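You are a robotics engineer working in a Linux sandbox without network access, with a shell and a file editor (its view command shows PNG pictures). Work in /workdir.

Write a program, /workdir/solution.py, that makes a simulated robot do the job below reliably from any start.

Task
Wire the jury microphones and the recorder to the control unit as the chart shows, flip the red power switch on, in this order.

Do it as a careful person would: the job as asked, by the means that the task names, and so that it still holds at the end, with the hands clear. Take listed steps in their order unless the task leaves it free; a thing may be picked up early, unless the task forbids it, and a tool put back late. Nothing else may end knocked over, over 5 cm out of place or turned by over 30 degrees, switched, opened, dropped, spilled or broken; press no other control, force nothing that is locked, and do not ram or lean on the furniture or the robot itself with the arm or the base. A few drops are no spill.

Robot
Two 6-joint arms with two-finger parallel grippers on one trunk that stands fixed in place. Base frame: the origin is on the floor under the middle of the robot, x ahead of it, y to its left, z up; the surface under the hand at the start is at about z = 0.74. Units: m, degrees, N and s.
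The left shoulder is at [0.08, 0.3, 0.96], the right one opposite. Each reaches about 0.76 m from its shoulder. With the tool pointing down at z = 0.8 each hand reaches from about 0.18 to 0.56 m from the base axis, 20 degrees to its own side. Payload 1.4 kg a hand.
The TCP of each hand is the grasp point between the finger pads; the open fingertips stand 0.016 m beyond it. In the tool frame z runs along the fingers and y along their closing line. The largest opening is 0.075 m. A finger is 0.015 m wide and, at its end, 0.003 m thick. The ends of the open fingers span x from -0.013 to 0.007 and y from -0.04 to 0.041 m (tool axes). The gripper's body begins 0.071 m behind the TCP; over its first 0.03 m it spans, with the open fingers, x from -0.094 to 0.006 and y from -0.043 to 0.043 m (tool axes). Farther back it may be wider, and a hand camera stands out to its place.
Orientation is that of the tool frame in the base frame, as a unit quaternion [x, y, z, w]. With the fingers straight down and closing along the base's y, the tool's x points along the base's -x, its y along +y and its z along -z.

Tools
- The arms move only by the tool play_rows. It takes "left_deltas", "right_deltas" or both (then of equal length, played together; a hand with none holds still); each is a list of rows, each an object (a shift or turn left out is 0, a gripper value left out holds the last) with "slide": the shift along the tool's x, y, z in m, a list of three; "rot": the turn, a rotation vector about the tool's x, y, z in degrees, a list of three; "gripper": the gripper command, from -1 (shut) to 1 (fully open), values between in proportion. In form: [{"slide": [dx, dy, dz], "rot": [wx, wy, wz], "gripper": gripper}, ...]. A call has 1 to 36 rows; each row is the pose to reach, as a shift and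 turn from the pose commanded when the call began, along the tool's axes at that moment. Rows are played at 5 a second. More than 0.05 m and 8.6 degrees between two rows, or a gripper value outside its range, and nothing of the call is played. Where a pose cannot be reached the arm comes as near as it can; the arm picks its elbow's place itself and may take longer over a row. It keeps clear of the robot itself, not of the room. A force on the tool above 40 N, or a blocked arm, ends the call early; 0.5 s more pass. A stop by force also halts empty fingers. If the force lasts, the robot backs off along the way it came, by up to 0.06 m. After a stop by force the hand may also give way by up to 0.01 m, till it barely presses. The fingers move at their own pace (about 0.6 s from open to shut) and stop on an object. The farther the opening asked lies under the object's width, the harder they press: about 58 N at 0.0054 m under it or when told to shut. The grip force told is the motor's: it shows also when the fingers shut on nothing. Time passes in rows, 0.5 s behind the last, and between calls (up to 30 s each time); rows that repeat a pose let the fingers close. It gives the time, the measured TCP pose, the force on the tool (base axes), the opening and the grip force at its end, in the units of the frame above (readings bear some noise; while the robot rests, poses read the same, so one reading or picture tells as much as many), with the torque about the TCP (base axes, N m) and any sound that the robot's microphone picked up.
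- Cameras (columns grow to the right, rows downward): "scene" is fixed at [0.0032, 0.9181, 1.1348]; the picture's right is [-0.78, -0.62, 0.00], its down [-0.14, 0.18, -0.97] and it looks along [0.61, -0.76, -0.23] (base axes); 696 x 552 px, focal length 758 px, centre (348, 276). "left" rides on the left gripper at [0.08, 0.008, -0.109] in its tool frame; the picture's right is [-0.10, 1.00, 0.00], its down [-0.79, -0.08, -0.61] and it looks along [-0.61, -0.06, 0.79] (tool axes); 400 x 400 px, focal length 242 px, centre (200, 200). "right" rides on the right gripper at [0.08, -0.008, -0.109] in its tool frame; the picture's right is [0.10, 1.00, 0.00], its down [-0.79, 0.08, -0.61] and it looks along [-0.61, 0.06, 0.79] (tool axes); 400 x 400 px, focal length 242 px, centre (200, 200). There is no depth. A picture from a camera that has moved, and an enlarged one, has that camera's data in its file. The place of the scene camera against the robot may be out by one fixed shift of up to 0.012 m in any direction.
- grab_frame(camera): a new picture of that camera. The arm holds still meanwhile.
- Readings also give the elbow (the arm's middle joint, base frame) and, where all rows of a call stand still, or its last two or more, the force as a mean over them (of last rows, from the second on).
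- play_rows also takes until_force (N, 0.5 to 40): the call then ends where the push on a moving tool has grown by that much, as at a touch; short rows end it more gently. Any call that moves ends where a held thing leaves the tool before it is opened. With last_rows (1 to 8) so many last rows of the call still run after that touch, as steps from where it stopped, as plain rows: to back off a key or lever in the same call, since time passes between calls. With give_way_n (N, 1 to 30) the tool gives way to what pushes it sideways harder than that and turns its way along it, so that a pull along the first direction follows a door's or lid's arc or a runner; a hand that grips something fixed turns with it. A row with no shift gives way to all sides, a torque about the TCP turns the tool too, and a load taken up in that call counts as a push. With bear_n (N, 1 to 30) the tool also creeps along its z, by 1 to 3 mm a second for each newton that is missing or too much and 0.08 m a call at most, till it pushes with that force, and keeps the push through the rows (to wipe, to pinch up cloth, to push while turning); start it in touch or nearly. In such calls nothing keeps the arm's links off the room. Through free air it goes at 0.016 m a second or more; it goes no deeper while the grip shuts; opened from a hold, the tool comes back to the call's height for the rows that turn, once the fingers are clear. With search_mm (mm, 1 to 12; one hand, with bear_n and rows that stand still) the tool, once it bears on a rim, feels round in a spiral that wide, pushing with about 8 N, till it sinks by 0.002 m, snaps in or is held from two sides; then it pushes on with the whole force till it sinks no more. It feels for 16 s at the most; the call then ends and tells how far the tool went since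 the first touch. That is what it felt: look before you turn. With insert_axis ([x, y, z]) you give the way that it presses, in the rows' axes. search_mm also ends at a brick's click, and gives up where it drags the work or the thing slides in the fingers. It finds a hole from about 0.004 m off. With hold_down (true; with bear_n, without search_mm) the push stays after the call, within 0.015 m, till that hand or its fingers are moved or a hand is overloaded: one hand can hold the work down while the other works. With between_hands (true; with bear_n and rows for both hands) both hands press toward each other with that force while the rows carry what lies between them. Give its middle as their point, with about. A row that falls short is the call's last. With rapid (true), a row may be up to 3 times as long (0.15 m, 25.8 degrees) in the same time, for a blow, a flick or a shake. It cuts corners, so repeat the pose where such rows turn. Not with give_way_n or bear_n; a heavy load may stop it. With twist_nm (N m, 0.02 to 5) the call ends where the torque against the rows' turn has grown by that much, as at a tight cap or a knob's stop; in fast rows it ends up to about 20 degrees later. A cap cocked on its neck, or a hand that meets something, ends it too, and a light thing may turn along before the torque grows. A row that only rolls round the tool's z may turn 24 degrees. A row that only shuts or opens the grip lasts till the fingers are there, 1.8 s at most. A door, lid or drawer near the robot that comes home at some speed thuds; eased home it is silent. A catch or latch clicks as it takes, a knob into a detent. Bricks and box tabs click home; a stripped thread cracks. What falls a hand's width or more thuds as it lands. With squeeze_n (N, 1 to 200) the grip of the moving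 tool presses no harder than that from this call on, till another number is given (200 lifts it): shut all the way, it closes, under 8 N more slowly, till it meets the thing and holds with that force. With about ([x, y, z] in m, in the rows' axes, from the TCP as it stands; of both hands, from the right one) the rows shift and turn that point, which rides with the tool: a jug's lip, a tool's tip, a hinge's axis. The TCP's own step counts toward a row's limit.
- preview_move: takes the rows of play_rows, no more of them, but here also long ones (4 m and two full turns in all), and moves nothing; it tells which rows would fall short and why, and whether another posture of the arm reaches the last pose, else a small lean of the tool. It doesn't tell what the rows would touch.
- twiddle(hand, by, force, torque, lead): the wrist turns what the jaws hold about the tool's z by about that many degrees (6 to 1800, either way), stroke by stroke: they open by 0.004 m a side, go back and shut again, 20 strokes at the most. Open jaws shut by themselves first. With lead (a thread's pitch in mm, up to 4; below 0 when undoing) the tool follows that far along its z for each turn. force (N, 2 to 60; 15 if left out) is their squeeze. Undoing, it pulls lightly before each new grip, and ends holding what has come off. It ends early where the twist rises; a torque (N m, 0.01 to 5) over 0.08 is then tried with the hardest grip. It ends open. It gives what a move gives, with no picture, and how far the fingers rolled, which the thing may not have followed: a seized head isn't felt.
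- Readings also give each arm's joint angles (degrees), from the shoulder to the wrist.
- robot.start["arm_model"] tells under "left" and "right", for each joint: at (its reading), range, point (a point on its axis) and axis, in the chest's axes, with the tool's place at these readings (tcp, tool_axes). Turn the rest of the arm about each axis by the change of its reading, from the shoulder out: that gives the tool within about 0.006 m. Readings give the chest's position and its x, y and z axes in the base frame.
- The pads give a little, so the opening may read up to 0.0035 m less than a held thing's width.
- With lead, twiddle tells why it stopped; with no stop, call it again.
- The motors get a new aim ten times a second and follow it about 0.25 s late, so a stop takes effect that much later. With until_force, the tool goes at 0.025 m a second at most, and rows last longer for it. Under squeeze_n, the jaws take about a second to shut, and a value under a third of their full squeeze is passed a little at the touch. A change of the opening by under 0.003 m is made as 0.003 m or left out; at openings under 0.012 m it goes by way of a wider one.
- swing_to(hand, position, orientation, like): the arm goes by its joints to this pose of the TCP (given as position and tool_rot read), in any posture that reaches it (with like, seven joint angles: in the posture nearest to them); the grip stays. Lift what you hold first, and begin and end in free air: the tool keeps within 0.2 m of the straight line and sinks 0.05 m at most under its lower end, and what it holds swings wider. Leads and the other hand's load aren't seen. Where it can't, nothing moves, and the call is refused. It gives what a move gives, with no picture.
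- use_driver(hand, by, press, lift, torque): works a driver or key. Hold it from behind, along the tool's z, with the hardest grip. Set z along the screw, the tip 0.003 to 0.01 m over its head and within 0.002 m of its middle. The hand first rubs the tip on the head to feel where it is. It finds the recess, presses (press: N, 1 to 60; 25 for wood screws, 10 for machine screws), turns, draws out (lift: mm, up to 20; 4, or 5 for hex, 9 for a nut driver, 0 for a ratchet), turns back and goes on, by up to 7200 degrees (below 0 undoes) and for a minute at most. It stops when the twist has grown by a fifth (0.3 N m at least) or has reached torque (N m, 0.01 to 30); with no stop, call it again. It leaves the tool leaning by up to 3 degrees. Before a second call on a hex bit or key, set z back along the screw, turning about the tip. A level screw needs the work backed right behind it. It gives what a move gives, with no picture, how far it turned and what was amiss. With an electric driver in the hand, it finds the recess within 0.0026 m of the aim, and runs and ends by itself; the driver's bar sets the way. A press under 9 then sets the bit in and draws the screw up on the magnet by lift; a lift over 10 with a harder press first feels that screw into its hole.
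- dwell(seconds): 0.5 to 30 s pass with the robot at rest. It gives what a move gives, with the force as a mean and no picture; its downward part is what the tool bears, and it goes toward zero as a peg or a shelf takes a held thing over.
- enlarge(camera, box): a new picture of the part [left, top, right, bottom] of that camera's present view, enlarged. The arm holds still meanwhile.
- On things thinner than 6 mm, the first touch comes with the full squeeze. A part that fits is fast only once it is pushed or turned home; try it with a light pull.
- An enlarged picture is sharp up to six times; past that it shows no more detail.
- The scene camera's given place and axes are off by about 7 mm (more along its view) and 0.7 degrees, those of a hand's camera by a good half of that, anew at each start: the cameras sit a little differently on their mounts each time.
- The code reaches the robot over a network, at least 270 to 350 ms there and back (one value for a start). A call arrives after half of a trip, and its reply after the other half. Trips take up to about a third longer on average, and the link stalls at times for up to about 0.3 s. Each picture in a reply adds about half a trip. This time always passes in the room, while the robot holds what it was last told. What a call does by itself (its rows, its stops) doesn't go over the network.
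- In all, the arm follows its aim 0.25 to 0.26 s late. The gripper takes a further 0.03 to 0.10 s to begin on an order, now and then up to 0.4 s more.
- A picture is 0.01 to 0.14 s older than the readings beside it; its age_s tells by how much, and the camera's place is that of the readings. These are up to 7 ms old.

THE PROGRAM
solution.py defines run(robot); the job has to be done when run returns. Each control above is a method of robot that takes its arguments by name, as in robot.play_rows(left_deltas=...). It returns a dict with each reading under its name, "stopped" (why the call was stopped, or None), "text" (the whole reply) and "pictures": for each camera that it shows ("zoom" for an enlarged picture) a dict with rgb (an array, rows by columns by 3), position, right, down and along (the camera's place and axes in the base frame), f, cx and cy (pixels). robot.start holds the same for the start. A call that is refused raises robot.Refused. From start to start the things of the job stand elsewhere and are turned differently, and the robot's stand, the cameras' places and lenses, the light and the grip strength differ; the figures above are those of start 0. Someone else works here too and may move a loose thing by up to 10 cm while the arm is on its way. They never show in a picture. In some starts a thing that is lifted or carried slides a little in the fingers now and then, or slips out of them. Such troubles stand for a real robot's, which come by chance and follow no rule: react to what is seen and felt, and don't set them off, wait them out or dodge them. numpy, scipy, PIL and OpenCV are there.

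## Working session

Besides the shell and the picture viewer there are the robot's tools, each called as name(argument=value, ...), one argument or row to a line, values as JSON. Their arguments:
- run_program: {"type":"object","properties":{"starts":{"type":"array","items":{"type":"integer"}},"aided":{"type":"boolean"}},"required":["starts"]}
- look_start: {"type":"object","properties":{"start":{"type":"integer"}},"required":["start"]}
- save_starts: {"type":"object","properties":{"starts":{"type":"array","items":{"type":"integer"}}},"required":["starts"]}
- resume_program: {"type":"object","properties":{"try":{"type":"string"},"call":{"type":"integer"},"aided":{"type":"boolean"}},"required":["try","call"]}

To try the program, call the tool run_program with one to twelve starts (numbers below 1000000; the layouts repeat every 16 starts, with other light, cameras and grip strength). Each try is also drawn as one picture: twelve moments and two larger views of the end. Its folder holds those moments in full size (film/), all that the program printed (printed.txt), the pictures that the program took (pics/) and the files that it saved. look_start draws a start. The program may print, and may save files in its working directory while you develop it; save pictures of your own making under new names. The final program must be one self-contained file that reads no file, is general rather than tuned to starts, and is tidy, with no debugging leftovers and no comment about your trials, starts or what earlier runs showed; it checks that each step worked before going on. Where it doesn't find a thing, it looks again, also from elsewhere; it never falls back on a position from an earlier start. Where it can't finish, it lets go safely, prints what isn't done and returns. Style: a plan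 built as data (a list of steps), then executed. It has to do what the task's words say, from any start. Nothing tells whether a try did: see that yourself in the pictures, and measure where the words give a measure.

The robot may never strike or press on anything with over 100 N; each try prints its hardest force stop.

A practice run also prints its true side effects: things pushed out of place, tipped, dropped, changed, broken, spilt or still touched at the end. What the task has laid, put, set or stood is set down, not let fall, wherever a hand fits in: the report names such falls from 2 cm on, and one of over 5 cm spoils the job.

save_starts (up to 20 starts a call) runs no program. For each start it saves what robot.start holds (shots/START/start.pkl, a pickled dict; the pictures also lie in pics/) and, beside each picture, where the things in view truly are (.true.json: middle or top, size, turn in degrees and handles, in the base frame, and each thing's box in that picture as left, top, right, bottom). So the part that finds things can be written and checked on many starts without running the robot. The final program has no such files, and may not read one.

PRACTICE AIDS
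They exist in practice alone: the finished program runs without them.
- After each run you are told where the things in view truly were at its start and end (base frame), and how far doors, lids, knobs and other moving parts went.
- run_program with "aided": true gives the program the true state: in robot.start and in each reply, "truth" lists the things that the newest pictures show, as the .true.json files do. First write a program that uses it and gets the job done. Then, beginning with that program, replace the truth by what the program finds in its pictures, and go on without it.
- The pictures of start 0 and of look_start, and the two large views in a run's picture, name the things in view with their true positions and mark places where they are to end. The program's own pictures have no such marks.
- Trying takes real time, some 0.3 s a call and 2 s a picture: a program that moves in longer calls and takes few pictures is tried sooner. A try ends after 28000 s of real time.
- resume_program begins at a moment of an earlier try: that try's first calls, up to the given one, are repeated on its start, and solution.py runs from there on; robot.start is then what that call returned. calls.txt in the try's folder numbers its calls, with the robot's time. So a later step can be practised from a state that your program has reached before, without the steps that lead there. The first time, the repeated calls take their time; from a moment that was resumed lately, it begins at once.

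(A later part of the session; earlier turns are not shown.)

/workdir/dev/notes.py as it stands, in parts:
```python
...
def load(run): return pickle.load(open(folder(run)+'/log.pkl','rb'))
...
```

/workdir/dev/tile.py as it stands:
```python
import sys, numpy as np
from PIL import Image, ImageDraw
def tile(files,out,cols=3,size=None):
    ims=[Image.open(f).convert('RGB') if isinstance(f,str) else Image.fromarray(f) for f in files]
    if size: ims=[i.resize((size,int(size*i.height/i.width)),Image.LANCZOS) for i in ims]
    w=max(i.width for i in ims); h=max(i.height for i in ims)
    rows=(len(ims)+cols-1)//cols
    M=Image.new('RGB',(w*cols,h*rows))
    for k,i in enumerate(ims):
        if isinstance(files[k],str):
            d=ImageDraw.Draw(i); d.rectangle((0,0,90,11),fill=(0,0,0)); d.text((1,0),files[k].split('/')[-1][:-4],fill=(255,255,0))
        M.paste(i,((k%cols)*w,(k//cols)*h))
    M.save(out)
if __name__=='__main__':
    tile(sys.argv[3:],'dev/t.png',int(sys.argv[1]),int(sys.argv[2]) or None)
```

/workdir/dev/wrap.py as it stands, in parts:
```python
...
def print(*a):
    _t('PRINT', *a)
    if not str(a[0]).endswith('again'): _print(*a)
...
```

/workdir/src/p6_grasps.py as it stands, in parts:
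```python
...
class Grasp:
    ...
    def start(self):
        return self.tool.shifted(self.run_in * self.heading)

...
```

```bash
cd /workdir && cat src/p4*
```

```text
# ------------------------------------------------- boxes and arm calibration

WINDOW = np.array([17, -17, 29, -16]) * MM  # left, right, top and bottom of a socket with its label


@functools.lru_cache(maxsize=None)
def socket_template(dark, label, colour, pitch):
    """How a socket and its label look, filtered as the pictures are."""
    fine = 0.2 * MM
    left, _, top, _ = WINDOW
    rows, columns = window_grid(WINDOW, pitch).shape[:2]
    face, plate, hole, ink, line = (70, 125, 65, 190, 170) if dark else (135, 82, 62, 55, 140)
    image = np.full((round(rows * pitch / fine), round(columns * pitch / fine)), face, np.uint8)

    def pixel(offset, height):
        return round((left - offset) / fine), round((top - height) / fine)

    cv2.rectangle(image, pixel(*PLATE / 2), pixel(*-PLATE / 2), plate, -1)
    for shade, thickness in ((hole, -1), (line, 3)):
        if colour == "blue":
            cv2.rectangle(image, pixel(*SLOT / 2), pixel(*-SLOT / 2), shade, thickness)
        else:
            cv2.circle(image, pixel(0, 0), round(RING / 2 / fine), shade, thickness)
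    x0, y0 = pixel(LABEL_WIDTH[label] / 2, LABEL_BAND[1])
    x1, y1 = pixel(-LABEL_WIDTH[label] / 2, LABEL_BAND[0])
    image[lettering(label, (x0, y0, x1, y1), image.shape)] = ink
    image = cv2.resize(image.astype(np.float32), (columns, rows), interpolation=cv2.INTER_AREA)
    return band_pass(image, np.ones_like(image), pitch)


def lettering(text, frame, shape):
    """A mask of this shape with the text stretched to fill a frame."""
    letters = np.zeros((120, 400), np.uint8)
    cv2.putText(letters, text, (20, 90), cv2.FONT_HERSHEY_SIMPLEX, 2.6, 255, 10)
    x, y, w, h = cv2.boundingRect(letters)
    sx, sy = (frame[2] - frame[0]) / w, (frame[3] - frame[1]) / h
    place = np.array([[sx, 0, frame[0] - x * sx], [0, sy, frame[1] - y * sy]])
    return cv2.warpAffine(letters, place, shape[::-1]) > 127


def window_grid(bounds, pitch):
    """The points of a window on a box's front, in a socket's frame, one for each pixel."""
    left, right, top, bottom = bounds
    columns, rows = np.round(np.array([left - right, top - bottom]) / pitch + 1e-6).astype(int)
    offsets, heights = np.meshgrid(left - (np.arange(columns) + 0.5) * pitch, top - (np.arange(rows) + 0.5) * pitch)
    return np.stack([np.zeros_like(offsets), offsets, heights], -1)


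def band_pass(image, mask, pitch):
    def blur(sigma):
        return cv2.GaussianBlur(image * mask, (0, 0), sigma) / (cv2.GaussianBlur(mask, (0, 0), sigma) + 1e-3)
    return blur(0.9 * MM / pitch) - blur(6 * MM / pitch)


def match_socket(picture, kind, label, socket, margins, pitch, visible):
    """Look for a socket in its front's plane around this pose. Gives (score, point) of the matches, best first."""
    across, upward = np.round(np.array(margins) / pitch).astype(int)
    grid = window_grid(WINDOW + np.array([across, -across, upward, -upward]) * pitch, pitch)
    pixels = picture.project(socket.apply(grid))
    usable = (picture.read("bare", pixels) > 0.99).astype(np.float32)
    scores = masked_match(band_pass(picture.read("grey", pixels), usable, pitch), usable,
                          socket_template(kind.dark, label, kind.sockets[label][1], pitch), visible)
    rows, columns = np.nonzero((scores > 0.55) & (scores == ndimage.maximum_filter(scores, 9)))
    points = socket.apply(np.stack([0 * rows, across - columns, upward - rows], -1) * pitch)
    return sorted(zip(scores[rows, columns], points), key=lambda match: -match[0])


def sight_sockets(picture, kind, label):
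    """All sockets of this look in a picture, best first. No place is assumed."""
    found = []
    for x, yaw, y in itertools.product(np.arange(0.42, 0.63, 0.025), np.radians([-14, 0, 14]),
                                       picture.pose.p[1] + np.arange(-0.3, 0.31, 0.12)):
        found += match_socket(picture, kind, label, level_pose(x, y, TABLE + SOCKET_HEIGHT, yaw),
                              (0.062, 0.05), 1.2 * MM, 0.45)
    distinct = []
    for score, point in sorted(found, key=lambda match: -match[0]):
        if all(np.linalg.norm(picture.project(point) - picture.project(other)) > 12 * MM * picture.scale(point)
               for _, other in distinct):
            distinct.append((score, point))
    return distinct


def sight_boxes(picture, kind):
    """All boxes of this kind in a picture, best first, as (score, {label: where its socket is seen})."""
    sockets = [sight_sockets(picture, kind, label) for label in kind.sockets]
    offsets = [offset for offset, _ in kind.sockets.values()]
    boxes = []
    for matches in itertools.product(*sockets):
        scores, points = zip(*matches)
        x = np.mean(points, axis=0)[0]
        rays = np.array(points) - picture.pose.p
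        points = picture.pose.p + rays * (x - picture.pose.p[0]) / rays[:, :1]
        spacing = offsets[0] - offsets[-1]
        if np.linalg.norm(points[0] - points[-1] - [0, spacing, 0]) <= 0.25 * spacing:
            boxes.append((np.mean(scores), dict(zip(kind.sockets, points))))
    return sorted(boxes, key=lambda box: -box[0])


def socket_edges(kind, label):
    """Points on a socket's printed edges in the box's frame, with outward normals and the kind of each edge."""
    offset, colour = kind.sockets[label]
    places, normals, signs = [], [], []
    outlines = [(PLATE, 3.8 * MM, 5, -1 if kind.dark else 1)]
    if colour == "blue":
        outlines.append((SLOT, 2.2 * MM, 3, 0))
    else:
        for angle in np.arange(12) * np.pi / 6:
            normals.append([np.cos(angle), np.sin(angle)])
            places.append(np.array(normals[-1]) * RING / 2)
            signs.append(0)
    for size, corner, count, sign in outlines:
        for normal in np.array([[1, 0], [-1, 0], [0, 1], [0, -1]]):
            for share in np.linspace(-1, 1, count):
                places.append(normal * size / 2 + share * normal[::-1] * (size / 2 - corner))
                normals.append(normal)
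                signs.append(sign)
    points = np.insert(np.array(places) + [offset, SOCKET_HEIGHT], 0, 0, axis=1)
    return points, np.insert(np.array(normals, float), 0, 0, axis=1), np.array(signs)


class Room:
    """The boxes' places and both arms' errors, estimated together by an iterated Kalman filter."""

    VIEW_SPREAD = np.r_[[0.8 * MM] * 3, np.radians([0.25] * 3)]
    BOX_SPREAD = np.array([0.05, 0.05, 0.3, 0.8 * MM, 0.01])  # x, y, yaw, and the lift and roll from a cable beneath

    def __init__(self, arms):
        self.arms = arms
        size = len(Arm.ERROR_SPREAD)
        self.index = {side: np.arange(size) + k * size for k, side in enumerate(arms)}
        self.index.update({name: np.arange(5) + len(arms) * size + 5 * k for k, name in enumerate(BOXES)})
        spread = np.concatenate([Arm.ERROR_SPREAD] * len(arms) + [self.BOX_SPREAD] * len(BOXES))
        self.state, self.covariance = np.zeros(len(spread)), np.diag(spread ** 2)
        self.known = set()
        self.plugged = {}

    def box(self, name, state=None):
        """A box's frame: under the middle of its front, x into the box, y to the left."""
        x, y, yaw, lift, roll = (self.state if state is None else state)[self.index[name]]
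        return level_pose(x, y, TABLE + lift, yaw) @ Pose(turn([roll, 0, 0]), np.zeros(3))

    def socket(self, name, label, state=None):
        return self.box(name, state).advanced(0, BOXES[name].sockets[label][0], SOCKET_HEIGHT)

    def free_sockets(self, name):
        return [label for label in BOXES[name].sockets if (name, label) not in self.plugged]

    def in_open(self, points):
        """Whether these points of the table lie in front of the row of boxes."""
        clear = points[..., 0] < max(self.box(name).p[0] for name in self.known) + 0.04
        for name in self.known:
            local = self.box(name).inverse().apply(points)
            clear &= (local[..., 0] < -3 * MM) | (np.abs(local[..., 1]) > BOXES[name].width / 2 + 15 * MM)
        for socket in self.plugged:
            local = self.socket(*socket).inverse().apply(points)
            clear &= (local[..., 0] < -28 * MM) | (np.abs(local[..., 1]) > 28 * MM)
        return clear

    def beneath(self, points):
        """Whether these points of the table lie under a box."""
        return np.any([(np.abs(self.box(name).advanced(x=BOX_DEPTH / 2).inverse().apply(points)[..., :2])
                        < np.array([BOX_DEPTH, BOXES[name].width]) / 2 - 3 * MM).all(-1) for name in self.known], axis=0)

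    def overshadows(self, socket, point):
        """Whether a plug in this socket, with its cable, would hang over this point of the table."""
        ahead, aside, _ = self.socket(*socket).inverse().apply(point)
        return ahead > -85 * MM and abs(aside) < 40 * MM

    def nearest_socket(self, point, colour):
        sockets = [(name, label) for name, kind in BOXES.items() for label, (_, takes) in kind.sockets.items() if takes == colour]
        return min(sockets, key=lambda socket: np.linalg.norm(self.socket(*socket).p - point))

    def front_line(self, right=-1.0, left=1.0):
        """How far forward the boxes stand between these two values of y."""
        fronts = np.vstack([self.box(name).apply(np.linspace(-0.5, 0.5, 5)[:, None] * [0, BOXES[name].width, 0]) for name in BOXES])
        beside = np.maximum(right - fronts[:, 1], fronts[:, 1] - left).clip(0)
        return fronts[beside <= beside.min() + 0.05, 0].min()

    def clearance(self, points):
        """The least distance of these points from the boxes and the plugs in them; below 0 if one is inside."""
        blocks = [(self.box(name).advanced(x=BOX_DEPTH / 2), [BOX_DEPTH, BOXES[name].width, 2 * BOX_HEIGHT])
                  for name in self.known]
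        blocks += [(self.socket(*socket).advanced(x=-kind.stiff / 2), [kind.stiff, kind.width + 4 * MM, kind.height])
                   for socket, kind in self.plugged.items()]
        least = np.inf
        for middle, size in blocks:
            beyond = np.abs(middle.inverse().apply(points)) - np.array(size) / 2
            least = min(least, (np.linalg.norm(beyond.clip(0), axis=1) + beyond.max(1).clip(None, 0)).min())
        return least

    def loosen(self, name, shift, angle):
        """Allow for a box having moved."""
        self.covariance[self.index[name], self.index[name]] += np.square([shift, shift, angle, 0.3 * MM, 0.003])

    def follow(self, name, label, plug):
        """Take a box to have gone along with the plug that was pushed into it."""
        front = level_pose(*plug.p, plug.yaw).advanced(y=-BOXES[name].sockets[label][0])
        self.state[self.index[name][:3]] = *front.p[:2], plug.yaw
        self.loosen(name, 3 * MM, 0.04)

    def find_again(self, picture, name):
        """Look for a box that has been moved, by a free socket that no other box accounts for."""
        kind = BOXES[name]
        others = [self.socket(other, label).p for other in self.known - {name} for label in BOXES[other].sockets]
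        for label in self.free_sockets(name):
            for score, point in sight_sockets(picture, kind, label)[:3]:
                point = picture.on_plane(picture.project(point), TABLE + SOCKET_HEIGHT)
                shift = point - self.socket(name, label).p
                if (score > kind.least_score and np.linalg.norm(shift) < 0.13
                        and np.linalg.norm(others - point, axis=1).min() > 25 * MM):
                    before = self.state.copy(), self.covariance.copy()
                    self.state[self.index[name][:2]] += shift[:2]
                    self.loosen(name, 20 * MM, 0.2)
                    if any(seen == name for seen, _ in self.observe([picture], reach=12 * MM)):
                        return True
                    self.state, self.covariance = before
        return False

    def _place_camera(self, picture, state, view):
        picture.arm.errors = state[self.index[picture.arm.side]]
        picture.pose = (picture.arm.corrected(picture.read_tool, picture.joints) @ picture.arm.mount).nudged(view)

    def _solve(self, pictures, marks, state):
        """Fit the state and this view's own error to marks (picture, box, points, normals, pixels, sigma)."""
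        size = len(self.state)
        information = np.zeros((size + 6, size + 6))
        information[:size, :size] = np.linalg.inv(self.covariance)
        information[size:, size:] = np.diag(self.VIEW_SPREAD ** -2)
        prior = np.r_[self.state, np.zeros(6)]
        for limit in (None, None, 12, 6, 4, 4):
            total, pull = information.copy(), information @ (prior - state)
            for picture in pictures:
                self._place_camera(picture, state, state[size:])
            misfits = []
            for picture, name, points, normals, pixels, sigma in marks:
                box = self.box(name, state)
                points = box.apply(points)
                misfit = ((pixels - picture.project(points)) * normals).sum(1) / sigma
                slopes = picture.slopes(points, normals) / sigma
                by_view = np.hstack([-slopes, np.cross(slopes, points - picture.pose.p)])
                rows = np.zeros((len(points), size + 6))
                rows[:, size:] = by_view
                rows[:, self.index[picture.arm.side]] = by_view @ picture.arm.error_slopes(
                    picture.read_tool, picture.joints, picture.pose.p)
                by_turn = np.cross(points - box.p, slopes)
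                rows[:, self.index[name]] = np.c_[slopes[:, :2], by_turn[:, 2], slopes[:, 2], by_turn @ box.R[:, 0]]
                weight = 1 / (1 + np.abs(misfit) / 3) if limit is None else tukey(misfit, limit)
                total += rows.T @ (weight[:, None] * rows)
                pull += rows.T @ (weight * misfit)
                misfits.append(misfit)
            state = state + np.linalg.solve(total, pull)
        for picture in pictures:
            self._place_camera(picture, state, state[size:])
        surprise = (state - prior) @ information @ (state - prior)
        return state, np.linalg.inv(total)[:size, :size], misfits, surprise

    @staticmethod
    def _point_mark(picture, name, label, seen, sigma):
        point = np.array([0, BOXES[name].sockets[label][0], SOCKET_HEIGHT])
        return (picture, name, np.array([point] * 2), np.eye(2), np.array([picture.project(seen)] * 2),
                sigma * picture.scale(seen))

    def introduce(self, picture, sightings):
        """Start from rough sightings {name: {label: point}} of boxes, then measure them."""
        marks = []
        for name, sockets in sightings.items():
            if name not in self.known:
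                index = self.index[name]
                self.state[index] = [*np.mean(list(sockets.values()), axis=0)[:2], 0, 0, 0]
                self.covariance[index, :] = self.covariance[:, index] = 0
                self.covariance[index, index] = self.BOX_SPREAD ** 2
            marks += [self._point_mark(picture, name, label, point, 1.2 * MM) for label, point in sockets.items()]
        state = self._solve([picture], marks, np.r_[self.state, np.zeros(6)])[0]
        seen = self.observe([picture], sightings, state=state)
        self.known.update(name for name, _ in seen)
        return seen

    def observe(self, pictures, names=None, reach=10 * MM, depths=(0,), state=None):
        """Measure the sockets that these pictures, all from one pose, show. Gives the sockets that were seen."""
        size = len(self.state)
        state = np.r_[self.state, np.zeros(6)] if state is None else state
        sockets, scores, centres, edges = [], [], [], []
        for picture, name in itertools.product(pictures, sorted(self.known if names is None else names)):
            self._place_camera(picture, state, state[size:])
            for label in self.free_sockets(name):
                socket = self.socket(name, label, state)
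                pixel, facing = picture.project(socket.p), unit(socket.p - picture.pose.p) @ socket.R[:, 0]
                if facing < 0.45 or (pixel < 0).any() or (pixel > picture.rgb.shape[1::-1]).any():
                    continue
                matches = [match for depth in depths for match in match_socket(
                    picture, BOXES[name], label, socket.advanced(depth), (reach, min(reach, 16 * MM)), 0.5 * MM, 0.28)]
                for score, point in sorted(matches, key=lambda match: -match[0])[:1]:
                    sockets.append((picture, name, label))
                    scores.append(score)
                    centres.append(self._point_mark(picture, name, label, point, 0.6 * MM))
        seen = set()
        if sockets:
            for search in (1.6 * MM, 1.0 * MM, 0.7 * MM):
                state = self._solve(pictures, edges + centres, state)[0]
                edges = [self._edge_marks(*socket, state, search) for socket in sockets]
            state, covariance, misfits, surprise = self._solve(pictures, edges + centres, state)
            for (_, name, label), score, mark, misfit in zip(sockets, scores, edges, misfits):
                normals = mark[3][np.abs(misfit) < 2.5]
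                framed = len(normals) >= 10 and (np.abs(normals) > 0.7).sum(0).min() >= 3
                if framed or score > 0.72 and len(normals) >= 6:
                    seen.add((name, label))
            if seen and surprise < 80:
                self.state, self.covariance = state[:size], covariance
                return seen
        for picture in pictures:
            self._place_camera(picture, self.state, np.zeros(6))
        return set()

    def _edge_marks(self, picture, name, label, state, search):
        box = self.box(name, state)
        local, outwards, signs = socket_edges(BOXES[name], label)
        points, outwards = box.apply(local), outwards @ box.R.T
        pixels, normals = picture.edge_normals(points, np.cross(outwards, box.R[:, 0]), outwards)
        scale = picture.scale(points.mean(0))
        offset, strength = picture.find_edges("grey", pixels, normals, max(1.5, search * scale), signs,
                                              length=np.where(signs == 0, 0.8, 1.6) * MM * scale, mask="bare")
        good = (strength > 1.5) & ((signs != 0) | (scale > 2.5 / MM))
        pixels = pixels + offset[:, None] * normals
        return picture, name, local[good], normals[good], pixels[good], 0.25 + 0.04 * MM * scale
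```

```bash
cd /workdir && ls . dev; cat dev/ed.py dev/tr.sh dev/sum.py dev/notes.py dev/capture.py dev/lib.py
```

```text
.:
dev
pics
runs
shots
solution.py
src
start0

dev:
a.py
b.py
base0.py
blk.py
build.py
cache_0_left.pkl
cache_0_right.pkl
cache_10_left.pkl
cache_10_right.pkl
cache_11_left.pkl
cache_11_right.pkl
cache_12_left.pkl
cache_12_right.pkl
cache_13_left.pkl
cache_13_right.pkl
cache_14_left.pkl
cache_14_right.pkl
cache_15_left.pkl
cache_15_right.pkl
cache_1_left.pkl
cache_1_right.pkl
cache_2_left.pkl
cache_2_right.pkl
cache_3_left.pkl
cache_3_right.pkl
cache_4_left.pkl
cache_4_right.pkl
cache_5_left.pkl
cache_5_right.pkl
cache_6_left.pkl
cache_6_right.pkl
cache_7_left.pkl
cache_7_right.pkl
cache_8_left.pkl
cache_8_right.pkl
cache_9_left.pkl
cache_9_right.pkl
cal.py
cap_18_17_350.pkl
cap_18_20_260.pkl
cap_18_29_290.pkl
cap_18_32_400.pkl
cap_20_19_200.pkl
cap_20_28_200.pkl
cap_23_44_170.pkl
capture.py
det.py
dims.py
ed.py
exp1.py
exp2.py
exp3.py
exp4.py
exp5.py
exp6.py
exp_common.py
geo.py
held_20_19.pkl
heldset.py
heldtest.py
kin.py
kin0.pkl
lib.py
m0.png
m1.png
m2.png
m3.png
maps.py
mont.py
notes.py
obs_23_35.pkl
obs_23_44.pkl
obsset.py
pairtest.py
rect.py
replay.py
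sfm.py
sfm0.pkl
snap.py
state.py
stiff.py
sum.py
t.png
tile.py
tr.py
tr.sh
wrap.py
import re
class F:
    def __init__(s,n):
        import glob; s.p=glob.glob('/workdir/src/p%d_*.py'%n)[0]; s.s=open(s.p).read()
    def r(s,a,b):
        assert s.s.count(a)==1,(s.s.count(a),a); s.s=s.s.replace(a,b); open(s.p,'w').write(s.s); return s
    def d(s,name,new):
        """replace a whole def"""
        m=list(re.finditer(r'^( *)def %s\('%name,s.s,re.M)); assert len(m)==1,(name,len(m)); m=m[0]; ind=len(m.group(1))
        e=re.compile(r'^ {0,%d}[^ \n]'%ind,re.M).search(s.s,s.s.index('\n',m.end())+1); end=e.start() if e else len(s.s)
        old=s.s[m.start():end]; tail=old[len(old.rstrip('\n')):]
        s.s=s.s[:m.start()]+(new.strip('\n')+tail if new else '')+s.s[end:]; open(s.p,'w').write(s.s); return s
#!/bin/bash
# tr.sh RUN START A B
awk -v a=$3 -v b=$4 '{c=substr($1,2)+0; if (c>=a && c<=b) print}' /workdir/runs/$(printf %03d $1)_start$2/trace.txt | grep -v "^\[[0-9]* [0-9]*s\]       f " | grep -v fit_held | sed 's/^\[\([0-9]*\) [0-9]*s\] */\1 /; s/  */ /g' | cut -c1-${5:-190}
import sys,glob,re
for d in sorted(glob.glob('/workdir/runs/%03d_start*'%int(sys.argv[1])),key=lambda d:int(d.split('start')[1])):
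    if len(sys.argv)>2 and d.split('start')[1] not in sys.argv[2:]: continue
    L=open(d+'/trace.txt').read().splitlines(); out=[]
    for l in L:
        m=re.match(r'\[(\d+) (\d+)s\] (.*)',l)
        if not m: continue
        c,t,x=m.groups()
        if x.startswith('plug_in'): s=re.findall(r"'([^']*)'",x); out.append('| %s%s%s@%s'%(s[0][0],s[0][-1],s[1],c))
        elif x.startswith('   mouth None'): out.append('?')
        elif x.startswith('stuck False'): pass
        elif x.startswith('   grasp') and 'RUN' in x: out.append('run'+x.split('RUN ')[1].replace(' ','/'))
        elif x.startswith('PUSHED'): w=x.split(); out.append('%s%s%s'%(w[2][0].upper(),w[4],'' if w[5]=='click' else '!NO'))
        elif x.startswith(('set_down','tug','press_again','stuck','REFUSED')): out.append('<%s@%s>'%(x.split(' [')[0][:30],c))
        elif x.startswith('PRINT'): out.append('{%s@%s}'%(x[6:].split(': ',1)[-1].replace('; trying again','').replace('the ','')[:40],c))
        elif x.startswith('knob'): out.append('knob:'+x.split()[-1][:-1].replace('np.','').strip('_'))
        elif 'stopped in' in x: out.append('STOP(%s)@%s'%((re.findall(r'at (\d+ N)',x) or ['blocked'])[0],c))
        elif 'heard' in x and not re.search('snap|click',x): out.append('%s@%s'%(x.split('heard: ')[1][:14],c))
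    if len(out)>75: out=out[:75]+['...']+out[-3:]
    print('==',d.split('start')[1],'%ss'%t,' '.join(out))
import sys,glob,pickle; sys.path.insert(0,'/workdir/dev')
import numpy as np, cv2
from tile import tile
def folder(run):
    r,_,s=run.partition(':'); return sorted(glob.glob(f'/workdir/runs/{int(r):03d}_start{s or "*"}'))[0]
def load(run): return pickle.load(open(folder(run)+'/log.pkl','rb'))
def render(n,size,pts=True):
    im=n['rgb'] if n['rgb'].ndim==3 else cv2.imdecode(n['rgb'],1); k=size/max(im.shape[:2]); im=cv2.resize(im,None,fx=k,fy=k,interpolation=cv2.INTER_AREA if k<1 else cv2.INTER_CUBIC)
    if pts and n.get('pts') is not None:
        for p in np.clip((n['pts']+0.5)*k-0.5,-1000,3000): cv2.circle(im,tuple(np.round(p*16).astype(int).tolist()),12,(255,255,0),-1,cv2.LINE_AA,4)
    cv2.putText(im,f"{n.get('call')} {n['tag']}",(3,14),0,0.5,(0,255,0),1); return im
def pick(run,sel):
    N=[n for n in load(run)['notes'] if 'rgb' in n and not n['tag'].startswith('_held')]
    tags=[s for s in sel if not s[0].isdigit()]; rng=[tuple(map(int,(s.split('-')*2)[:2])) for s in sel if s[0].isdigit()]
    return [n for n in N if (not tags or any(t in n['tag'] for t in tags)) and (not rng or any(a<=n['call']<=b for a,b in rng))]
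if __name__=='__main__':
    tile([render(n,int(sys.argv[3])) for n in pick(sys.argv[1],sys.argv[4:])],'/workdir/dev/t.png',int(sys.argv[2]))
"""capture(run, calls) -> pictures + job state, rebuilt with the present source."""
from replay import *
import numpy as np, copy
def capture(run,upto):
    f='/workdir/dev/cap_%s_%d.pkl'%(run.replace(':','_'),upto)
    if os.path.exists(f): return pickle.load(open(f,'rb'))
    S=[]
    def hooks(G,R):
        def dump(p): return dict(rgb=p.rgb.astype(np.uint8),f=p.f,centre=p.centre,gap=p.gap,side=p.arm.side,mount=(p.arm.mount.R,p.arm.mount.p),pose=(p.pose.R,p.pose.p))
        def room(j): return dict(state=j.room.state.copy(),plugged={k:v.colour for k,v in j.room.plugged.items()})
        J=G['Job']; sl,mp=J.sight_leads,J.measure_plug
        def a(j,kind):
            o=sl(j,kind); S.append(dict(tag='map',call=R.n,colour=kind.colour,pics=[dump(p) for p in o[1]],plugs=[(p.pose.R,p.pose.p,p.score) for p in o[0]],**room(j))); return o
        def b(j,plug,pic,reach):
            pics=pic if isinstance(pic,list) else [pic]
            S.append(dict(tag='above' if reach else 'near',call=R.n,colour=plug.kind.colour,pics=[dump(p) for p in pics],plugs=[(plug.pose.R,plug.pose.p,plug.score)],**room(j))); return mp(j,plug,pic,reach)
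        J.sight_leads,J.measure_plug=a,b
    replay(run,hooks,upto); pickle.dump(S,open(f,'wb')); return S
def rebuild(G,run,s):
    class Rb: start=load.cache.setdefault(run,None) or load(run)['start']
    load.cache[run]=Rb.start
    job=G['Job'](Rb); r=job.room; r.state=s['state']; r.known=set(G['BOXES']); r.plugged={k:G['PLUGS'][v] for k,v in s['plugged'].items()}
    for side,a in job.arms.items(): a.errors=r.state[r.index[side]]
    P=G['Pose']; pics=[]
    for d in s['pics']:
        p=object.__new__(G['Picture']); p.rgb=d['rgb'].astype(np.float32); p.f=d['f']; p.centre=d['centre']; p.gap=d['gap']; p.arm=job.arms[d['side']]; p.arm.mount=P(*d['mount']); p.pose=P(*d['pose']); p._channels={}; pics.append(p)
    return job,pics,[G['Plug'](G['PLUGS'][s['colour']],P(R,p),sc) for R,p,sc in s['plugs']]
load.cache={}
if __name__=='__main__':
    for a in sys.argv[1:]: r,u=a.rsplit(':',1); print(a,len(capture(r,int(u))))
import glob,pickle,sys,numpy as np
np.set_printoptions(suppress=True,linewidth=170,precision=2)
SRC=''.join(open(f).read() for f in sorted(glob.glob('/workdir/src/p*.py')))
exec(compile(SRC,'SRC','exec'),globals())
class FakeRobot:
    def __init__(s,n): s.start=pickle.load(open(f'/workdir/shots/{n}/start.pkl','rb'))
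def survey(n):
    L=pickle.load(open(glob.glob(f'/workdir/runs/00[67]_start{n}/log.pkl')[0],'rb'))['pics']
    r=FakeRobot(n); return r,L
def mkpic(p,arm,second=None):
    arm.joints=np.radians(p['q'])[arm.moving]; arm.gap=p.get('gap',0.075)
    pic=Picture(p,arm)
    if second is not None: pic.widen(second)
    return pic
```

```bash
cd /workdir && dev/tr.sh 25 67 300 560 170 | grep -v '      f ' | head -150
```

```text
300 held 0.96 [ 482.7 -162.8 767.5] [ 0.3 -0.2 2.4] d [ 0.1 -0. 0.2] [-0.1 -0.4 0. ] gap 16.0
300 observe ['m1OUT'] {'m1': [536.2, -128.6, 1.9, -0.3, -0.1]}
300 mouth [-0.9 0.8 0.3]
302 held 0.93 [ 503.4 -160.4 765.7] [ 0.3 -0.2 1.8] d [-0.4 -0. 0.2] [-0.1 0.2 -0. ] gap 16.0
302 observe ['m1OUT'] {'m1': [535.5, -127.8, 1.8, -0.2, -0.0]}
302 mouth [-0.7 0.3 0.2]
320 !! ['heard: snap']
320 PUSHED blue right f 11.8 click [12.3 -0.9 2. ] [-0.1 -0.9 -0.1]
327 observe ['clMICS', 'm1IN'] {'m1': [543.0, -129.2, 2.7, 0.0, 0.0], 'cl': [542.8, 64.3, -3.3, 0.6, -0.1]}
334 pairs [['499,-75/-114 1.00 ANCHOR 585,66', '450,-54/-114 1.00']]
334 plug_in [('control', 'MICS')]
334 grasp left [ 501. -63. 761. 30. -114. 9.] gap 31 plug yaw -114 
336 measure_plug 1.00 [491.9 -90.8 747.4] [ -0.3 -2.2 -112.7] d [ 1. -0. 0.4] [ 2. -2.2 0.8] gap 49.8
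336 grasp left [ 500. -65. 761. 30. -113. 9.] gap 31 plug yaw -113 
338 measure_plug 1.00 [492.6 -89.6 748.1] [ 1. -1.8 -112.1] d [-1.4 0.1 1.1] [ 1.2 -1.8 0.6] gap 30.8
342 held 0.85 [491.1 -91.5 750.5] [ 8.8 -2.7 -112.9] d [2.6 0.3 3.6] [ 0. -2.9 0.1] gap 16.0
342 line_up [('control', 'MICS')]
344 !! ["left hand out of reach, approached as far as the arm can: row 1 (row 1: the arm can't take that pose from this posture; short by 0.009 m and 4.0 degrees)"]
344 PRINT control MICS to microphone 1 IN: the left arm was stopped on its way; trying again
344 let_go []
345 !! ["left hand out of reach, approached as far as the arm can: row 1 (row 1: the arm can't take that pose from this posture; short by 0.004 m and 4.0 degrees)"]
352 observe ['clMICS', 'm1IN'] {'m1': [542.9, -129.1, 2.4, -0.0, -0.0], 'cl': [541.5, 63.2, -2.8, 0.7, -0.2]}
356 observe ['clMICS', 'm1IN'] {'m1': [542.0, -130.2, 1.5, 0.1, -0.0], 'cl': [542.6, 63.2, -3.3, 0.7, -0.1]}
363 pairs [['450,-55/-114 1.00', '432,27/-142 0.97']]
363 plug_in [('microphone 1', 'IN')]
363 grasp left [ 438. 32. 759. 15. -142. -0.] gap 31 plug yaw -142 
365 measure_plug 1.00 [416.5 16.9 747.2] [ 2.7 3.8 -139.7] d [-0.9 1.2 0.3] [5.2 3.7 2.5] gap 50.2
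365 grasp left [ 434. 31. 760. 15. -140. 0.] gap 31 plug yaw -140 
367 measure_plug 1.00 [414.8 16.1 747.3] [ 3.8 3. -139.8] d [ 1.8 -0.5 0.3] [ 1.1 3. -0.2] gap 31.2
371 held 0.96 [415.6 19. 747.2] [ -0.3 2.4 -139.7] d [-2. -0.1 -0.8] [-0.1 2.4 0. ] gap 16.0
371 set_down [('microphone 1', 'IN')]
371 lay [507.3 78.9 747. ] [0. 0. 0.]
384 observe ['clMICS', 'm1IN'] {'m1': [543.1, -129.8, 2.1, -0.0, -0.0], 'cl': [542.0, 62.8, -3.1, 0.8, -0.2]}
388 observe ['clMICS', 'm1IN'] {'m1': [542.7, -130.3, 1.8, -0.0, -0.0], 'cl': [542.7, 62.9, -3.3, 0.8, -0.1]}
395 pairs [['449,-55/-113 1.00', '479,75/-57 0.92 ANCHOR 572,50']]
395 plug_in [('microphone 1', 'IN')]
395 grasp left [ 454. -44. 759. 30. -113. 0.] gap 31 plug yaw -113 
397 measure_plug 1.00 [439.7 -70.1 747.5] [ -0.3 -2.7 -113.3] d [0.5 0.2 0.5] [ 1.8 -2.7 0. ] gap 49.8
397 grasp left [ 450. -45. 759. 30. -113. 0.] gap 31 plug yaw -113 
399 measure_plug 1.00 [439.4 -70.1 748.1] [ -0.1 -2.2 -113.4] d [ 0.2 -0.2 1.1] [ 0.2 -2.2 -0.1] gap 30.8
403 held 0.90 [439. -69.7 748.5] [ 0. -2.8 -113.1] d [-0.1 -0. 2.4] [-0. -3.1 0. ] gap 16.3
403 set_down [('microphone 1', 'IN')]
403 lay [507.5 10.1 747. ] [0. 0. 0.]
415 observe ['clMICS', 'm1IN'] {'m1': [543.1, -130.1, 2.0, -0.1, -0.0], 'cl': [542.0, 62.6, -3.1, 0.9, -0.2]}
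419 observe ['clMICS', 'm1IN'] {'m1': [542.9, -130.4, 2.1, -0.0, -0.0], 'cl': [542.3, 62.8, -3.2, 0.9, -0.1]}
426 pairs [['494,-32/-45 1.00', '472,77/-85 0.85 ANCHOR 569,55']]
426 plug_in [('microphone 1', 'IN')]
426 grasp right [485. -23. 759. 30. -45. 0.] gap 31 plug yaw -45 
429 measure_plug 1.00 [501.3 -48. 750.5] [ 3.9 -0.9 -47.1] d [-1.9 -0.5 3.5] [ 5.9 -0.9 -1.7] gap 49.8
429 grasp right [483. -28. 762. 30. -47. -0.] gap 31 plug yaw -47 
431 measure_plug 1.00 [502.9 -48. 750.7] [ 3.6 -0.9 -47.3] d [1.1 1.4 3.6] [-0.2 -0.9 -0.1] gap 30.8
435 held 0.97 [502.5 -44.4 750.7] [ -0.1 -0.9 -46.8] d [-3.8 -0. 0.5] [-0.4 -0.8 0. ] gap 16.0
435 line_up [('microphone 1', 'IN')]
438 strain 4.0 [468.5 -68.5 804.9] [175.5 30.9 165.2]
439 strain 4.7 [469.3 -77.3 805.7] [175. 31.6 171.9]
440 strain 5.0 [469. -87. 806.4] [174.9 32. 179. ]
441 strain 4.8 [469.4 -88. 798.4] [175.1 31.9 179.3]
442 strain 4.3 [470. -89.5 787.9] [175.4 31.6 179.6]
443 held 0.96 [495.4 -87.4 774.6] [ 3.6 -2.6 1.8] d [ 0.4 0. -0.2] [ 0.1 -0.1 -0. ] gap 16.0
443 observe [] {}
443 mouth None
444 strain 2.9 [462.5 -79.1 803.1] [ 177. 30.6 -179. ]
447 held 0.96 [483.9 -55.5 788.6] [ 0.3 -0.3 2.8] d [ 0.2 0. -0.2] [-0. -0. -0.] gap 16.0
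448 observe ['m1IN'] {'m1': [541.9, -127.7, 1.4, 0.2, 0.0]}
448 mouth [-0.2 2.2 1.5]
450 strain 3.4 [468. -87.7 788.1] [176.6 31.4 179.5]
452 held 0.96 [508.5 -92. 770.9] [ 1.1 -0.9 1.6] d [-0.4 -0. 0.2] [0.2 0.1 0. ] gap 16.0
452 observe ['m1IN'] {'m1': [541.6, -127.7, 1.3, 0.4, 0.0]}
452 mouth [-0.6 -0. -0.7]
473 !! ['heard: snap']
473 PUSHED blue right f 12.2 click [8.7 2.2 3.2] [ 0.2 -1.8 -0.8]
484 pairs [['486,29/-61 0.90', '531,-93/1 1.00']]
484 plug_in [('control', 'MICS')]
484 grasp left [480. 40. 759. 30. -61. 0.] gap 31 plug yaw -61 
486 measure_plug 0.12 [480.1 5.2 747.6] [-16.9 -1.8 -56. ] d [0.1 3.7 0.4] [-19.3 -1.6 4.8] gap 49.8
486 PRINT control MICS to microphone 1 IN: the plug isn't where it was; trying again
486 let_go []
489 observe ['clMICS'] {'cl': [541.6, 63.8, -2.5, 1.0, -0.1]}
496 pairs [['488,27/-61 0.89', '531,-93/1 1.00']]
496 plug_in [('control', 'MICS')]
496 grasp left [482. 38. 759. 30. -61. 0.] gap 31 plug yaw -61 
498 !! ["left hand out of reach, approached as far as the arm can: row 15 (row 15: the arm can't take that pose from this posture; short by 0.004 m and 1.0 degrees)"]
498 PRINT control MICS to microphone 1 IN: the left arm was stopped on its way; trying again
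498 let_go []
501 observe ['clMICS'] {'cl': [541.1, 63.4, -2.5, 1.0, -0.2]}
508 pairs [['488,28/-60 0.92', '531,-93/1 1.00']]
508 plug_in [('control', 'MICS')]
508 tug []
511 measure_plug 0.31 [498.7 -9.1 745.5] [ 13.7 3.3 -71.3] d [-1.4 -4.1 -1.3] [ 10.8 2.7 -11.9] gap 50.5
511 PRINT control MICS to microphone 1 IN: the plug isn't where it was; trying again
511 let_go []
514 observe ['clMICS'] {'cl': [541.7, 63.8, -2.8, 1.1, -0.2]}
521 pairs [['488,28/-61 0.89', '531,-93/1 1.00']]
521 plug_in [('control', 'MICS')]
521 grasp left [480. 37. 759. 30. -51. 0.] gap 34 plug yaw -61 
524 measure_plug 0.27 [498.9 -4.8 745.5] [ -5.5 1.3 -70. ] d [-2.2 -3.8 -1.4] [-7.9 0.9 -9.4] gap 49.8
524 PRINT control MICS to microphone 1 IN: the plug isn't where it was; trying again
524 let_go []
527 observe ['clMICS'] {'cl': [541.8, 63.0, -3.0, 1.1, -0.2]}
534 pairs [['488,27/-60 0.91', '531,-93/1 1.00']]
534 plug_in [('control', 'MICS')]
534 grasp left [482. 38. 759. 30. -60. 0.] gap 31 plug yaw -60 
537 measure_plug 0.21 [499.3 -5.1 746.7] [ 16.3 1.8 -67. ] d [-2.3 -2.1 -0.2] [14.7 1.6 -7.2] gap 49.8
537 PRINT control MICS to microphone 1 IN: the plug isn't where it was; trying again
537 let_go []
540 observe ['clMICS'] {'cl': [541.5, 63.1, -3.1, 1.1, -0.2]}
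547 pairs [['488,28/-62 0.90', '531,-93/1 1.00']]
547 plug_in [('control', 'MICS')]
547 grasp left [482. 38. 759. 30. -62. 0.] gap 31 plug yaw -62 
549 !! ["left hand out of reach, approached as far as the arm can: row 15 (row 15: the arm can't take that pose from this posture; short by 0.005 m and 1.0 degrees)"]
549 PRINT control MICS to microphone 1 IN: the left arm was stopped on its way; trying again
549 let_go []
552 observe ['clMICS'] {'cl': [541.7, 63.1, -2.9, 1.1, -0.2]}
559 pairs [['488,27/-60 0.90', '531,-93/1 1.00']]
559 plug_in [('control', 'MICS')]
559 tug []
```

```bash
cd /workdir && export OMP_NUM_THREADS=1 OPENBLAS_NUM_THREADS=1 && cat > dev/oor.py <<'E'
import sys,glob,pickle,re,numpy as np
for d in sorted(glob.glob('/workdir/runs/02[3-9]_start*'))+sorted(glob.glob('/workdir/runs/0[3-9]*_start*')):
    try: L=pickle.load(open(d+'/log.pkl','rb'))['log']
    except Exception as e: continue
    k=0
    for i,(n,kw,o) in enumerate(L):
        if 'out of reach' in o['text']:
            s='left' if 'left_deltas' in kw else 'right'
            line=[l for l in o['text'].split('\n') if 'out of reach' in l][0]
            k+=1
            if k<4: print(d[-11:],i+1,s,len(kw[s+'_deltas']),'before',np.round(L[i-1][2].get(s+'_joint angles',[0])),'after',np.round(o[s+'_joint angles']),line[58:260])
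E
python dev/oor.py; python - <<'E'
import pickle
s=pickle.load(open('/workdir/shots/0/start.pkl','rb'))
print(s['arm_model']['left']['range'],s['arm_model']['left']['axis'])
E
```

```text
025_start36 604 left 5 before [ 7. 55.  0. 53. 55. 94.  6.] after [10. 67.  0. 22. 75. 95.  7.] row 3 (row 3: the arm can't take that pose from this posture; short by 0.004 m and 0.0 degrees)
025_start59 337 left 2 before [   2.   44.    0.   95.   47.   65. -118.] after [   2.   45.    0.   94.   48.   65. -118.] row 1 (row 1: joint 6 at its end (1 is at the shoulder); short by 0.009 m and 0.0 degrees)
025_start67 344 left 6 before [ 36.  79.   0.  21.  68.  66. -71.] after [ 36.  79.   0.  22.  68.  66. -71.] row 1 (row 1: the arm can't take that pose from this posture; short by 0.009 m and 4.0 degrees)
025_start67 345 left 2 before [ 36.  79.   0.  22.  68.  66. -71.] after [ 36.  82.   0.  16.  72.  66. -71.] row 1 (row 1: the arm can't take that pose from this posture; short by 0.004 m and 4.0 degrees)
025_start67 498 left 17 before [-14.  -9.   0. 119.  56.  88. -10.] after [ 34.  73.   0.  17.  81.  87. -22.] row 15 (row 15: the arm can't take that pose from this posture; short by 0.004 m and 1.0 degrees)
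[[-148.0, 173.0], [-88.0, 118.0], [0.0, 0.0], [2.0, 175.0], [-88.0, 88.0], [2.0, 178.0], [-118.0, 118.0]] [[0.0, 0.0, -1.0], [0.002, 1.0, 0.0], [0.0, 0.0, 0.0], [0.002, 1.0, 0.0], [0.002, 1.0, 0.0], [1.0, -0.002, 0.0061], [-0.0061, -0.0032, 1.0]]
```

```bash
cd /workdir && python - <<'E'
import pickle,numpy as np
np.set_printoptions(suppress=True,precision=4,linewidth=200)
for run,a,b in (('025_start67',341,346),('025_start36',603,605)):
    L=pickle.load(open(f'runs/{run}/log.pkl','rb'))['log']
    for i in range(a-1,b):
        n,kw,o=L[i]
        if n!='play_rows': continue
        print(i+1,o['time'],o['left_position'],o['left_joint angles'],o['stopped'])
        for r in kw['left_deltas']: print('    ',np.array(r['slide']),np.round(r['rot'],1))
        if 'reach' in o['text']: print(o['text'][:600])
E
dev/tr.sh 25 36 560 700 170
```

```text
341 596.4 [0.4976, -0.065, 0.7609] [36.5, 69.9, 0.0, 46.1, 47.7, 64.8, -71.3] None
     [0. 0. 0.] [0. 0. 0.]
     [0. 0. 0.] [0. 0. 0.]
     [0. 0. 0.] [0. 0. 0.]
     [0. 0. 0.] [0. 0. 0.]
343 598.7 [0.4976, -0.0593, 0.7822] [36.4, 79.3, 0.0, 21.2, 68.1, 66.1, -71.3] None
     [-0.0012 -0.0014 -0.008 ] [ 0.5  0.4 -0.5]
     [-0.0059 -0.0015 -0.0168] [ 0.5  0.4 -0.5]
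     [-0.0102  0.0007 -0.0238] [ 4.3  2.  -2.3]
     [-0.0102  0.0007 -0.0238] [ 4.3  2.  -2.3]
344 599.8 [0.497, -0.0585, 0.7828] [36.4, 79.0, 0.0, 21.6, 68.1, 66.0, -71.3] None
     [-0.0026  0.0016 -0.0075] [ 3.9  1.6 -1.7]
     [-0.0008 -0.0009 -0.0088] [ 1.6  1.7 -6.2]
     [ 0.001  -0.0035 -0.0102] [ -0.7   1.7 -10.7]
     [ 0.0046 -0.0056 -0.0123] [ -3.1   1.7 -15.3]
     [ 0.0081 -0.0076 -0.0144] [ -5.5   1.8 -19.9]
     [ 0.0081 -0.0076 -0.0144] [ -5.5   1.8 -19.9]
time: 599.8
left_position: [0.497, -0.0585, 0.7828]
left_tool_rot: [0.798, 0.558, -0.169, 0.153]
left_force: [-2.2, 4.4, 0.6]
left_torque: [-0.07, -0.06, -0.06]
left_finger_gap: 0.016
left_finger_force: 52.7
left_joint angles: [36.4, 79.0, 0.0, 21.6, 68.1, 66.0, -71.3]
left_elbow: [0.285, 0.1338, 1.01]
left hand out of reach, approached as far as the arm can: row 1 (row 1: the arm can't take that pose from this posture; short by 0.009 m and 4.0 degrees)
right_position: [0.3046, -0.3633, 0.9506]
right_tool_rot: [0.003, 0.993, -0.007, 0.122]
right_force: [-0.1, -0.3, 0.8]
right_torque: [-0.04, 0
345 601.1 [0.4957, -0.0576, 0.7829] [36.4, 81.6, 0.0, 16.3, 71.5, 66.1, -71.2] None
     [ 0.0026  0.0018 -0.001 ] [ 3.6  0.7 -1.9]
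     [ 0.0026  0.0018 -0.001 ] [ 3.6  0.7 -1.9]
time: 601.1
left_position: [0.4957, -0.0576, 0.7829]
left_tool_rot: [0.797, 0.56, -0.169, 0.147]
left_force: [-1.7, 2.1, 1.1]
left_torque: [-0.08, -0.06, -0.02]
left_finger_gap: 0.016
left_finger_force: 53.0
left_joint angles: [36.4, 81.6, 0.0, 16.3, 71.5, 66.1, -71.2]
left_elbow: [0.2859, 0.1329, 0.999]
left hand out of reach, approached as far as the arm can: row 1 (row 1: the arm can't take that pose from this posture; short by 0.004 m and 4.0 degrees)
right_position: [0.3046, -0.3633, 0.9506]
right_tool_rot: [0.003, 0.993, -0.007, 0.122]
right_force: [-1.0, 0.0, 2.6]
right_torque: [-0.01, 
346 605.3 [0.4576, 0.0613, 0.7701] [26.7, 52.6, 0.0, 76.4, 48.4, 63.7, -81.8] None
     [ 0.0071 -0.0059 -0.0037] [ 0.3  0.  -0.1]
     [ 0.0141 -0.0117 -0.0073] [ 0.5  0.1 -0.2]
     [ 0.0212 -0.0176 -0.011 ] [ 0.8  0.1 -0.4]
     [ 0.0282 -0.0234 -0.0147] [ 1.   0.1 -0.5]
     [ 0.0353 -0.0293 -0.0184] [ 1.3  0.2 -0.6]
     [ 0.0423 -0.0352 -0.022 ] [ 1.5  0.2 -0.7]
     [ 0.0494 -0.041  -0.0257] [ 1.8  0.2 -0.8]
     [ 0.0564 -0.0469 -0.0294] [ 2.   0.3 -0.9]
     [ 0.0635 -0.0527 -0.033 ] [ 2.3  0.3 -1. ]
     [ 0.0705 -0.0586 -0.0367] [ 2.5  0.3 -1.2]
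     [ 0.0776 -0.0645 -0.0404] [ 2.8  0.4 -1.3]
     [ 0.0846 -0.0703 -0.044 ] [ 3.1  0.4 -1.4]
     [ 0.0917 -0.0762 -0.0477] [ 3.3  0.4 -1.5]
     [ 0.0945 -0.0765 -0.0418] [ 3.3  0.4 -1.5]
     [ 0.0974 -0.0767 -0.036 ] [ 3.3  0.4 -1.5]
     [ 0.0974 -0.0767 -0.036 ] [ 3.3  0.4 -1.5]
603 1101.2 [0.5736, 0.2437, 0.8511] [7.2, 54.9, 0.0, 52.9, 55.0, 94.3, 5.5] None
     [-0.0041  0.0019 -0.0121] [-0.  -0.2 -0.2]
     [-0.0082  0.0038 -0.0242] [-0.1 -0.4 -0.3]
     [-0.0123  0.0057 -0.0362] [-0.1 -0.6 -0.5]
     [-0.0123  0.0057 -0.0362] [-0.1 -0.6 -0.5]
604 1102.9 [0.583, 0.2206, 0.8827] [9.6, 67.0, 0.0, 22.4, 75.3, 94.9, 7.1] None
     [0.0001 0.0002 0.0001] [-0. -0. -0.]
     [-0.0097 -0.0127 -0.0134] [0.  1.1 0.2]
     [-0.0195 -0.0257 -0.0269] [0.1 2.3 0.5]
     [-0.0195 -0.0257 -0.0269] [0.1 2.3 0.5]
     [-0.0195 -0.0257 -0.0269] [0.1 2.3 0.5]
time: 1102.9
left_position: [0.583, 0.2206, 0.8827]
left_tool_rot: [0.015, 0.99, 0.022, 0.139]
left_force: [-4.3, 0.7, -1.0]
left_torque: [0.02, -0.04, -0.03]
left_finger_gap: 0.075
left_finger_force: 0.0
left_joint angles: [9.6, 67.0, 0.0, 22.4, 75.3, 94.9, 7.1]
left_elbow: [0.3191, 0.2558, 1.063]
left hand out of reach, approached as far as the arm can: row 3 (row 3: the arm can't take that pose from this posture; short by 0.004 m and 0.0 degrees)
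right_position: [0.3016, -0.3579, 0.9518]
right_tool_rot: [-0.021, 0.991, 0.004, 0.136]
right_force: [-2.1, 0.3, -1.3]
right_torque: [0.02, 0.02, 
605 1106.8 [0.2903, 0.3644, 0.9467] [-13.6, -8.0, 0.0, 118.7, 57.9, 89.6, -12.6] None
     [0.0002 0.0001 0.0003] [ 0.  0. -0.]
     [ 0.0226  0.0118 -0.0111] [ 0.1  0.4 -0.2]
     [ 0.0451  0.0235 -0.0225] [ 0.1  0.8 -0.4]
     [ 0.0676  0.0352 -0.0339] [ 0.2  1.2 -0.6]
     [ 0.09    0.0469 -0.0453] [ 0.2  1.6 -0.8]
     [ 0.1125  0.0586 -0.0566] [ 0.3  2.  -0.9]
     [ 0.1349  0.0703 -0.068 ] [ 0.3  2.4 -1.1]
     [ 0.1574  0.082  -0.0794] [ 0.4  2.8 -1.3]
     [ 0.1798  0.0937 -0.0908] [ 0.5  3.2 -1.5]
     [ 0.2023  0.1054 -0.1022] [ 0.5  3.6 -1.7]
     [ 0.2248  0.1171 -0.1135] [ 0.6  4.  -1.8]
     [ 0.2472  0.1288 -0.1249] [ 0.7  4.4 -2. ]
     [ 0.2697  0.1405 -0.1363] [ 0.7  4.8 -2.2]
     [ 0.2697  0.1405 -0.1363] [ 0.7  4.8 -2.2]
     [ 0.2697  0.1405 -0.1363] [ 0.7  4.8 -2.2]
560 held 0.88 [519.2 157.2 765.3] [-0.4 -0.3 -1.9] d [0. 0. 0.] [ 0. -0.1 -0. ] gap 16.0
560 observe [] {}
560 mouth None
577 !! ['heard: snap']
577 PUSHED blue left f 10.4 click [6.5 1.3 2.6] [-0. -2.2 0.6]
597 knob ('[585.6 230.2 806.2] [-0.1 0. -1.5]', np.False_)
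604 !! ["left hand out of reach, approached as far as the arm can: row 3 (row 3: the arm can't take that pose from this posture; short by 0.004 m and 0.0 degrees)"]
604 PRINT Could not flip the power switch on: the left arm was stopped on its way
604 PRINT Not done: flip the power switch on
604 let_go []
```

```bash
cd /workdir && export OMP_NUM_THREADS=1 && python dev/notes.py 25:36 2 500 knob && cp dev/t.png dev/m0.png && python dev/notes.py 25:40 2 500 knob && python - <<'E'
import cv2,numpy as np
a=cv2.imread('/workdir/dev/m0.png');b=cv2.imread('/workdir/dev/t.png');print(a.shape,b.shape)
cv2.imwrite('/workdir/dev/t.png',np.hstack([a[:500,:500],b[:500]]))
E
```

```text
(500, 1000, 3) (500, 1000, 3)
```

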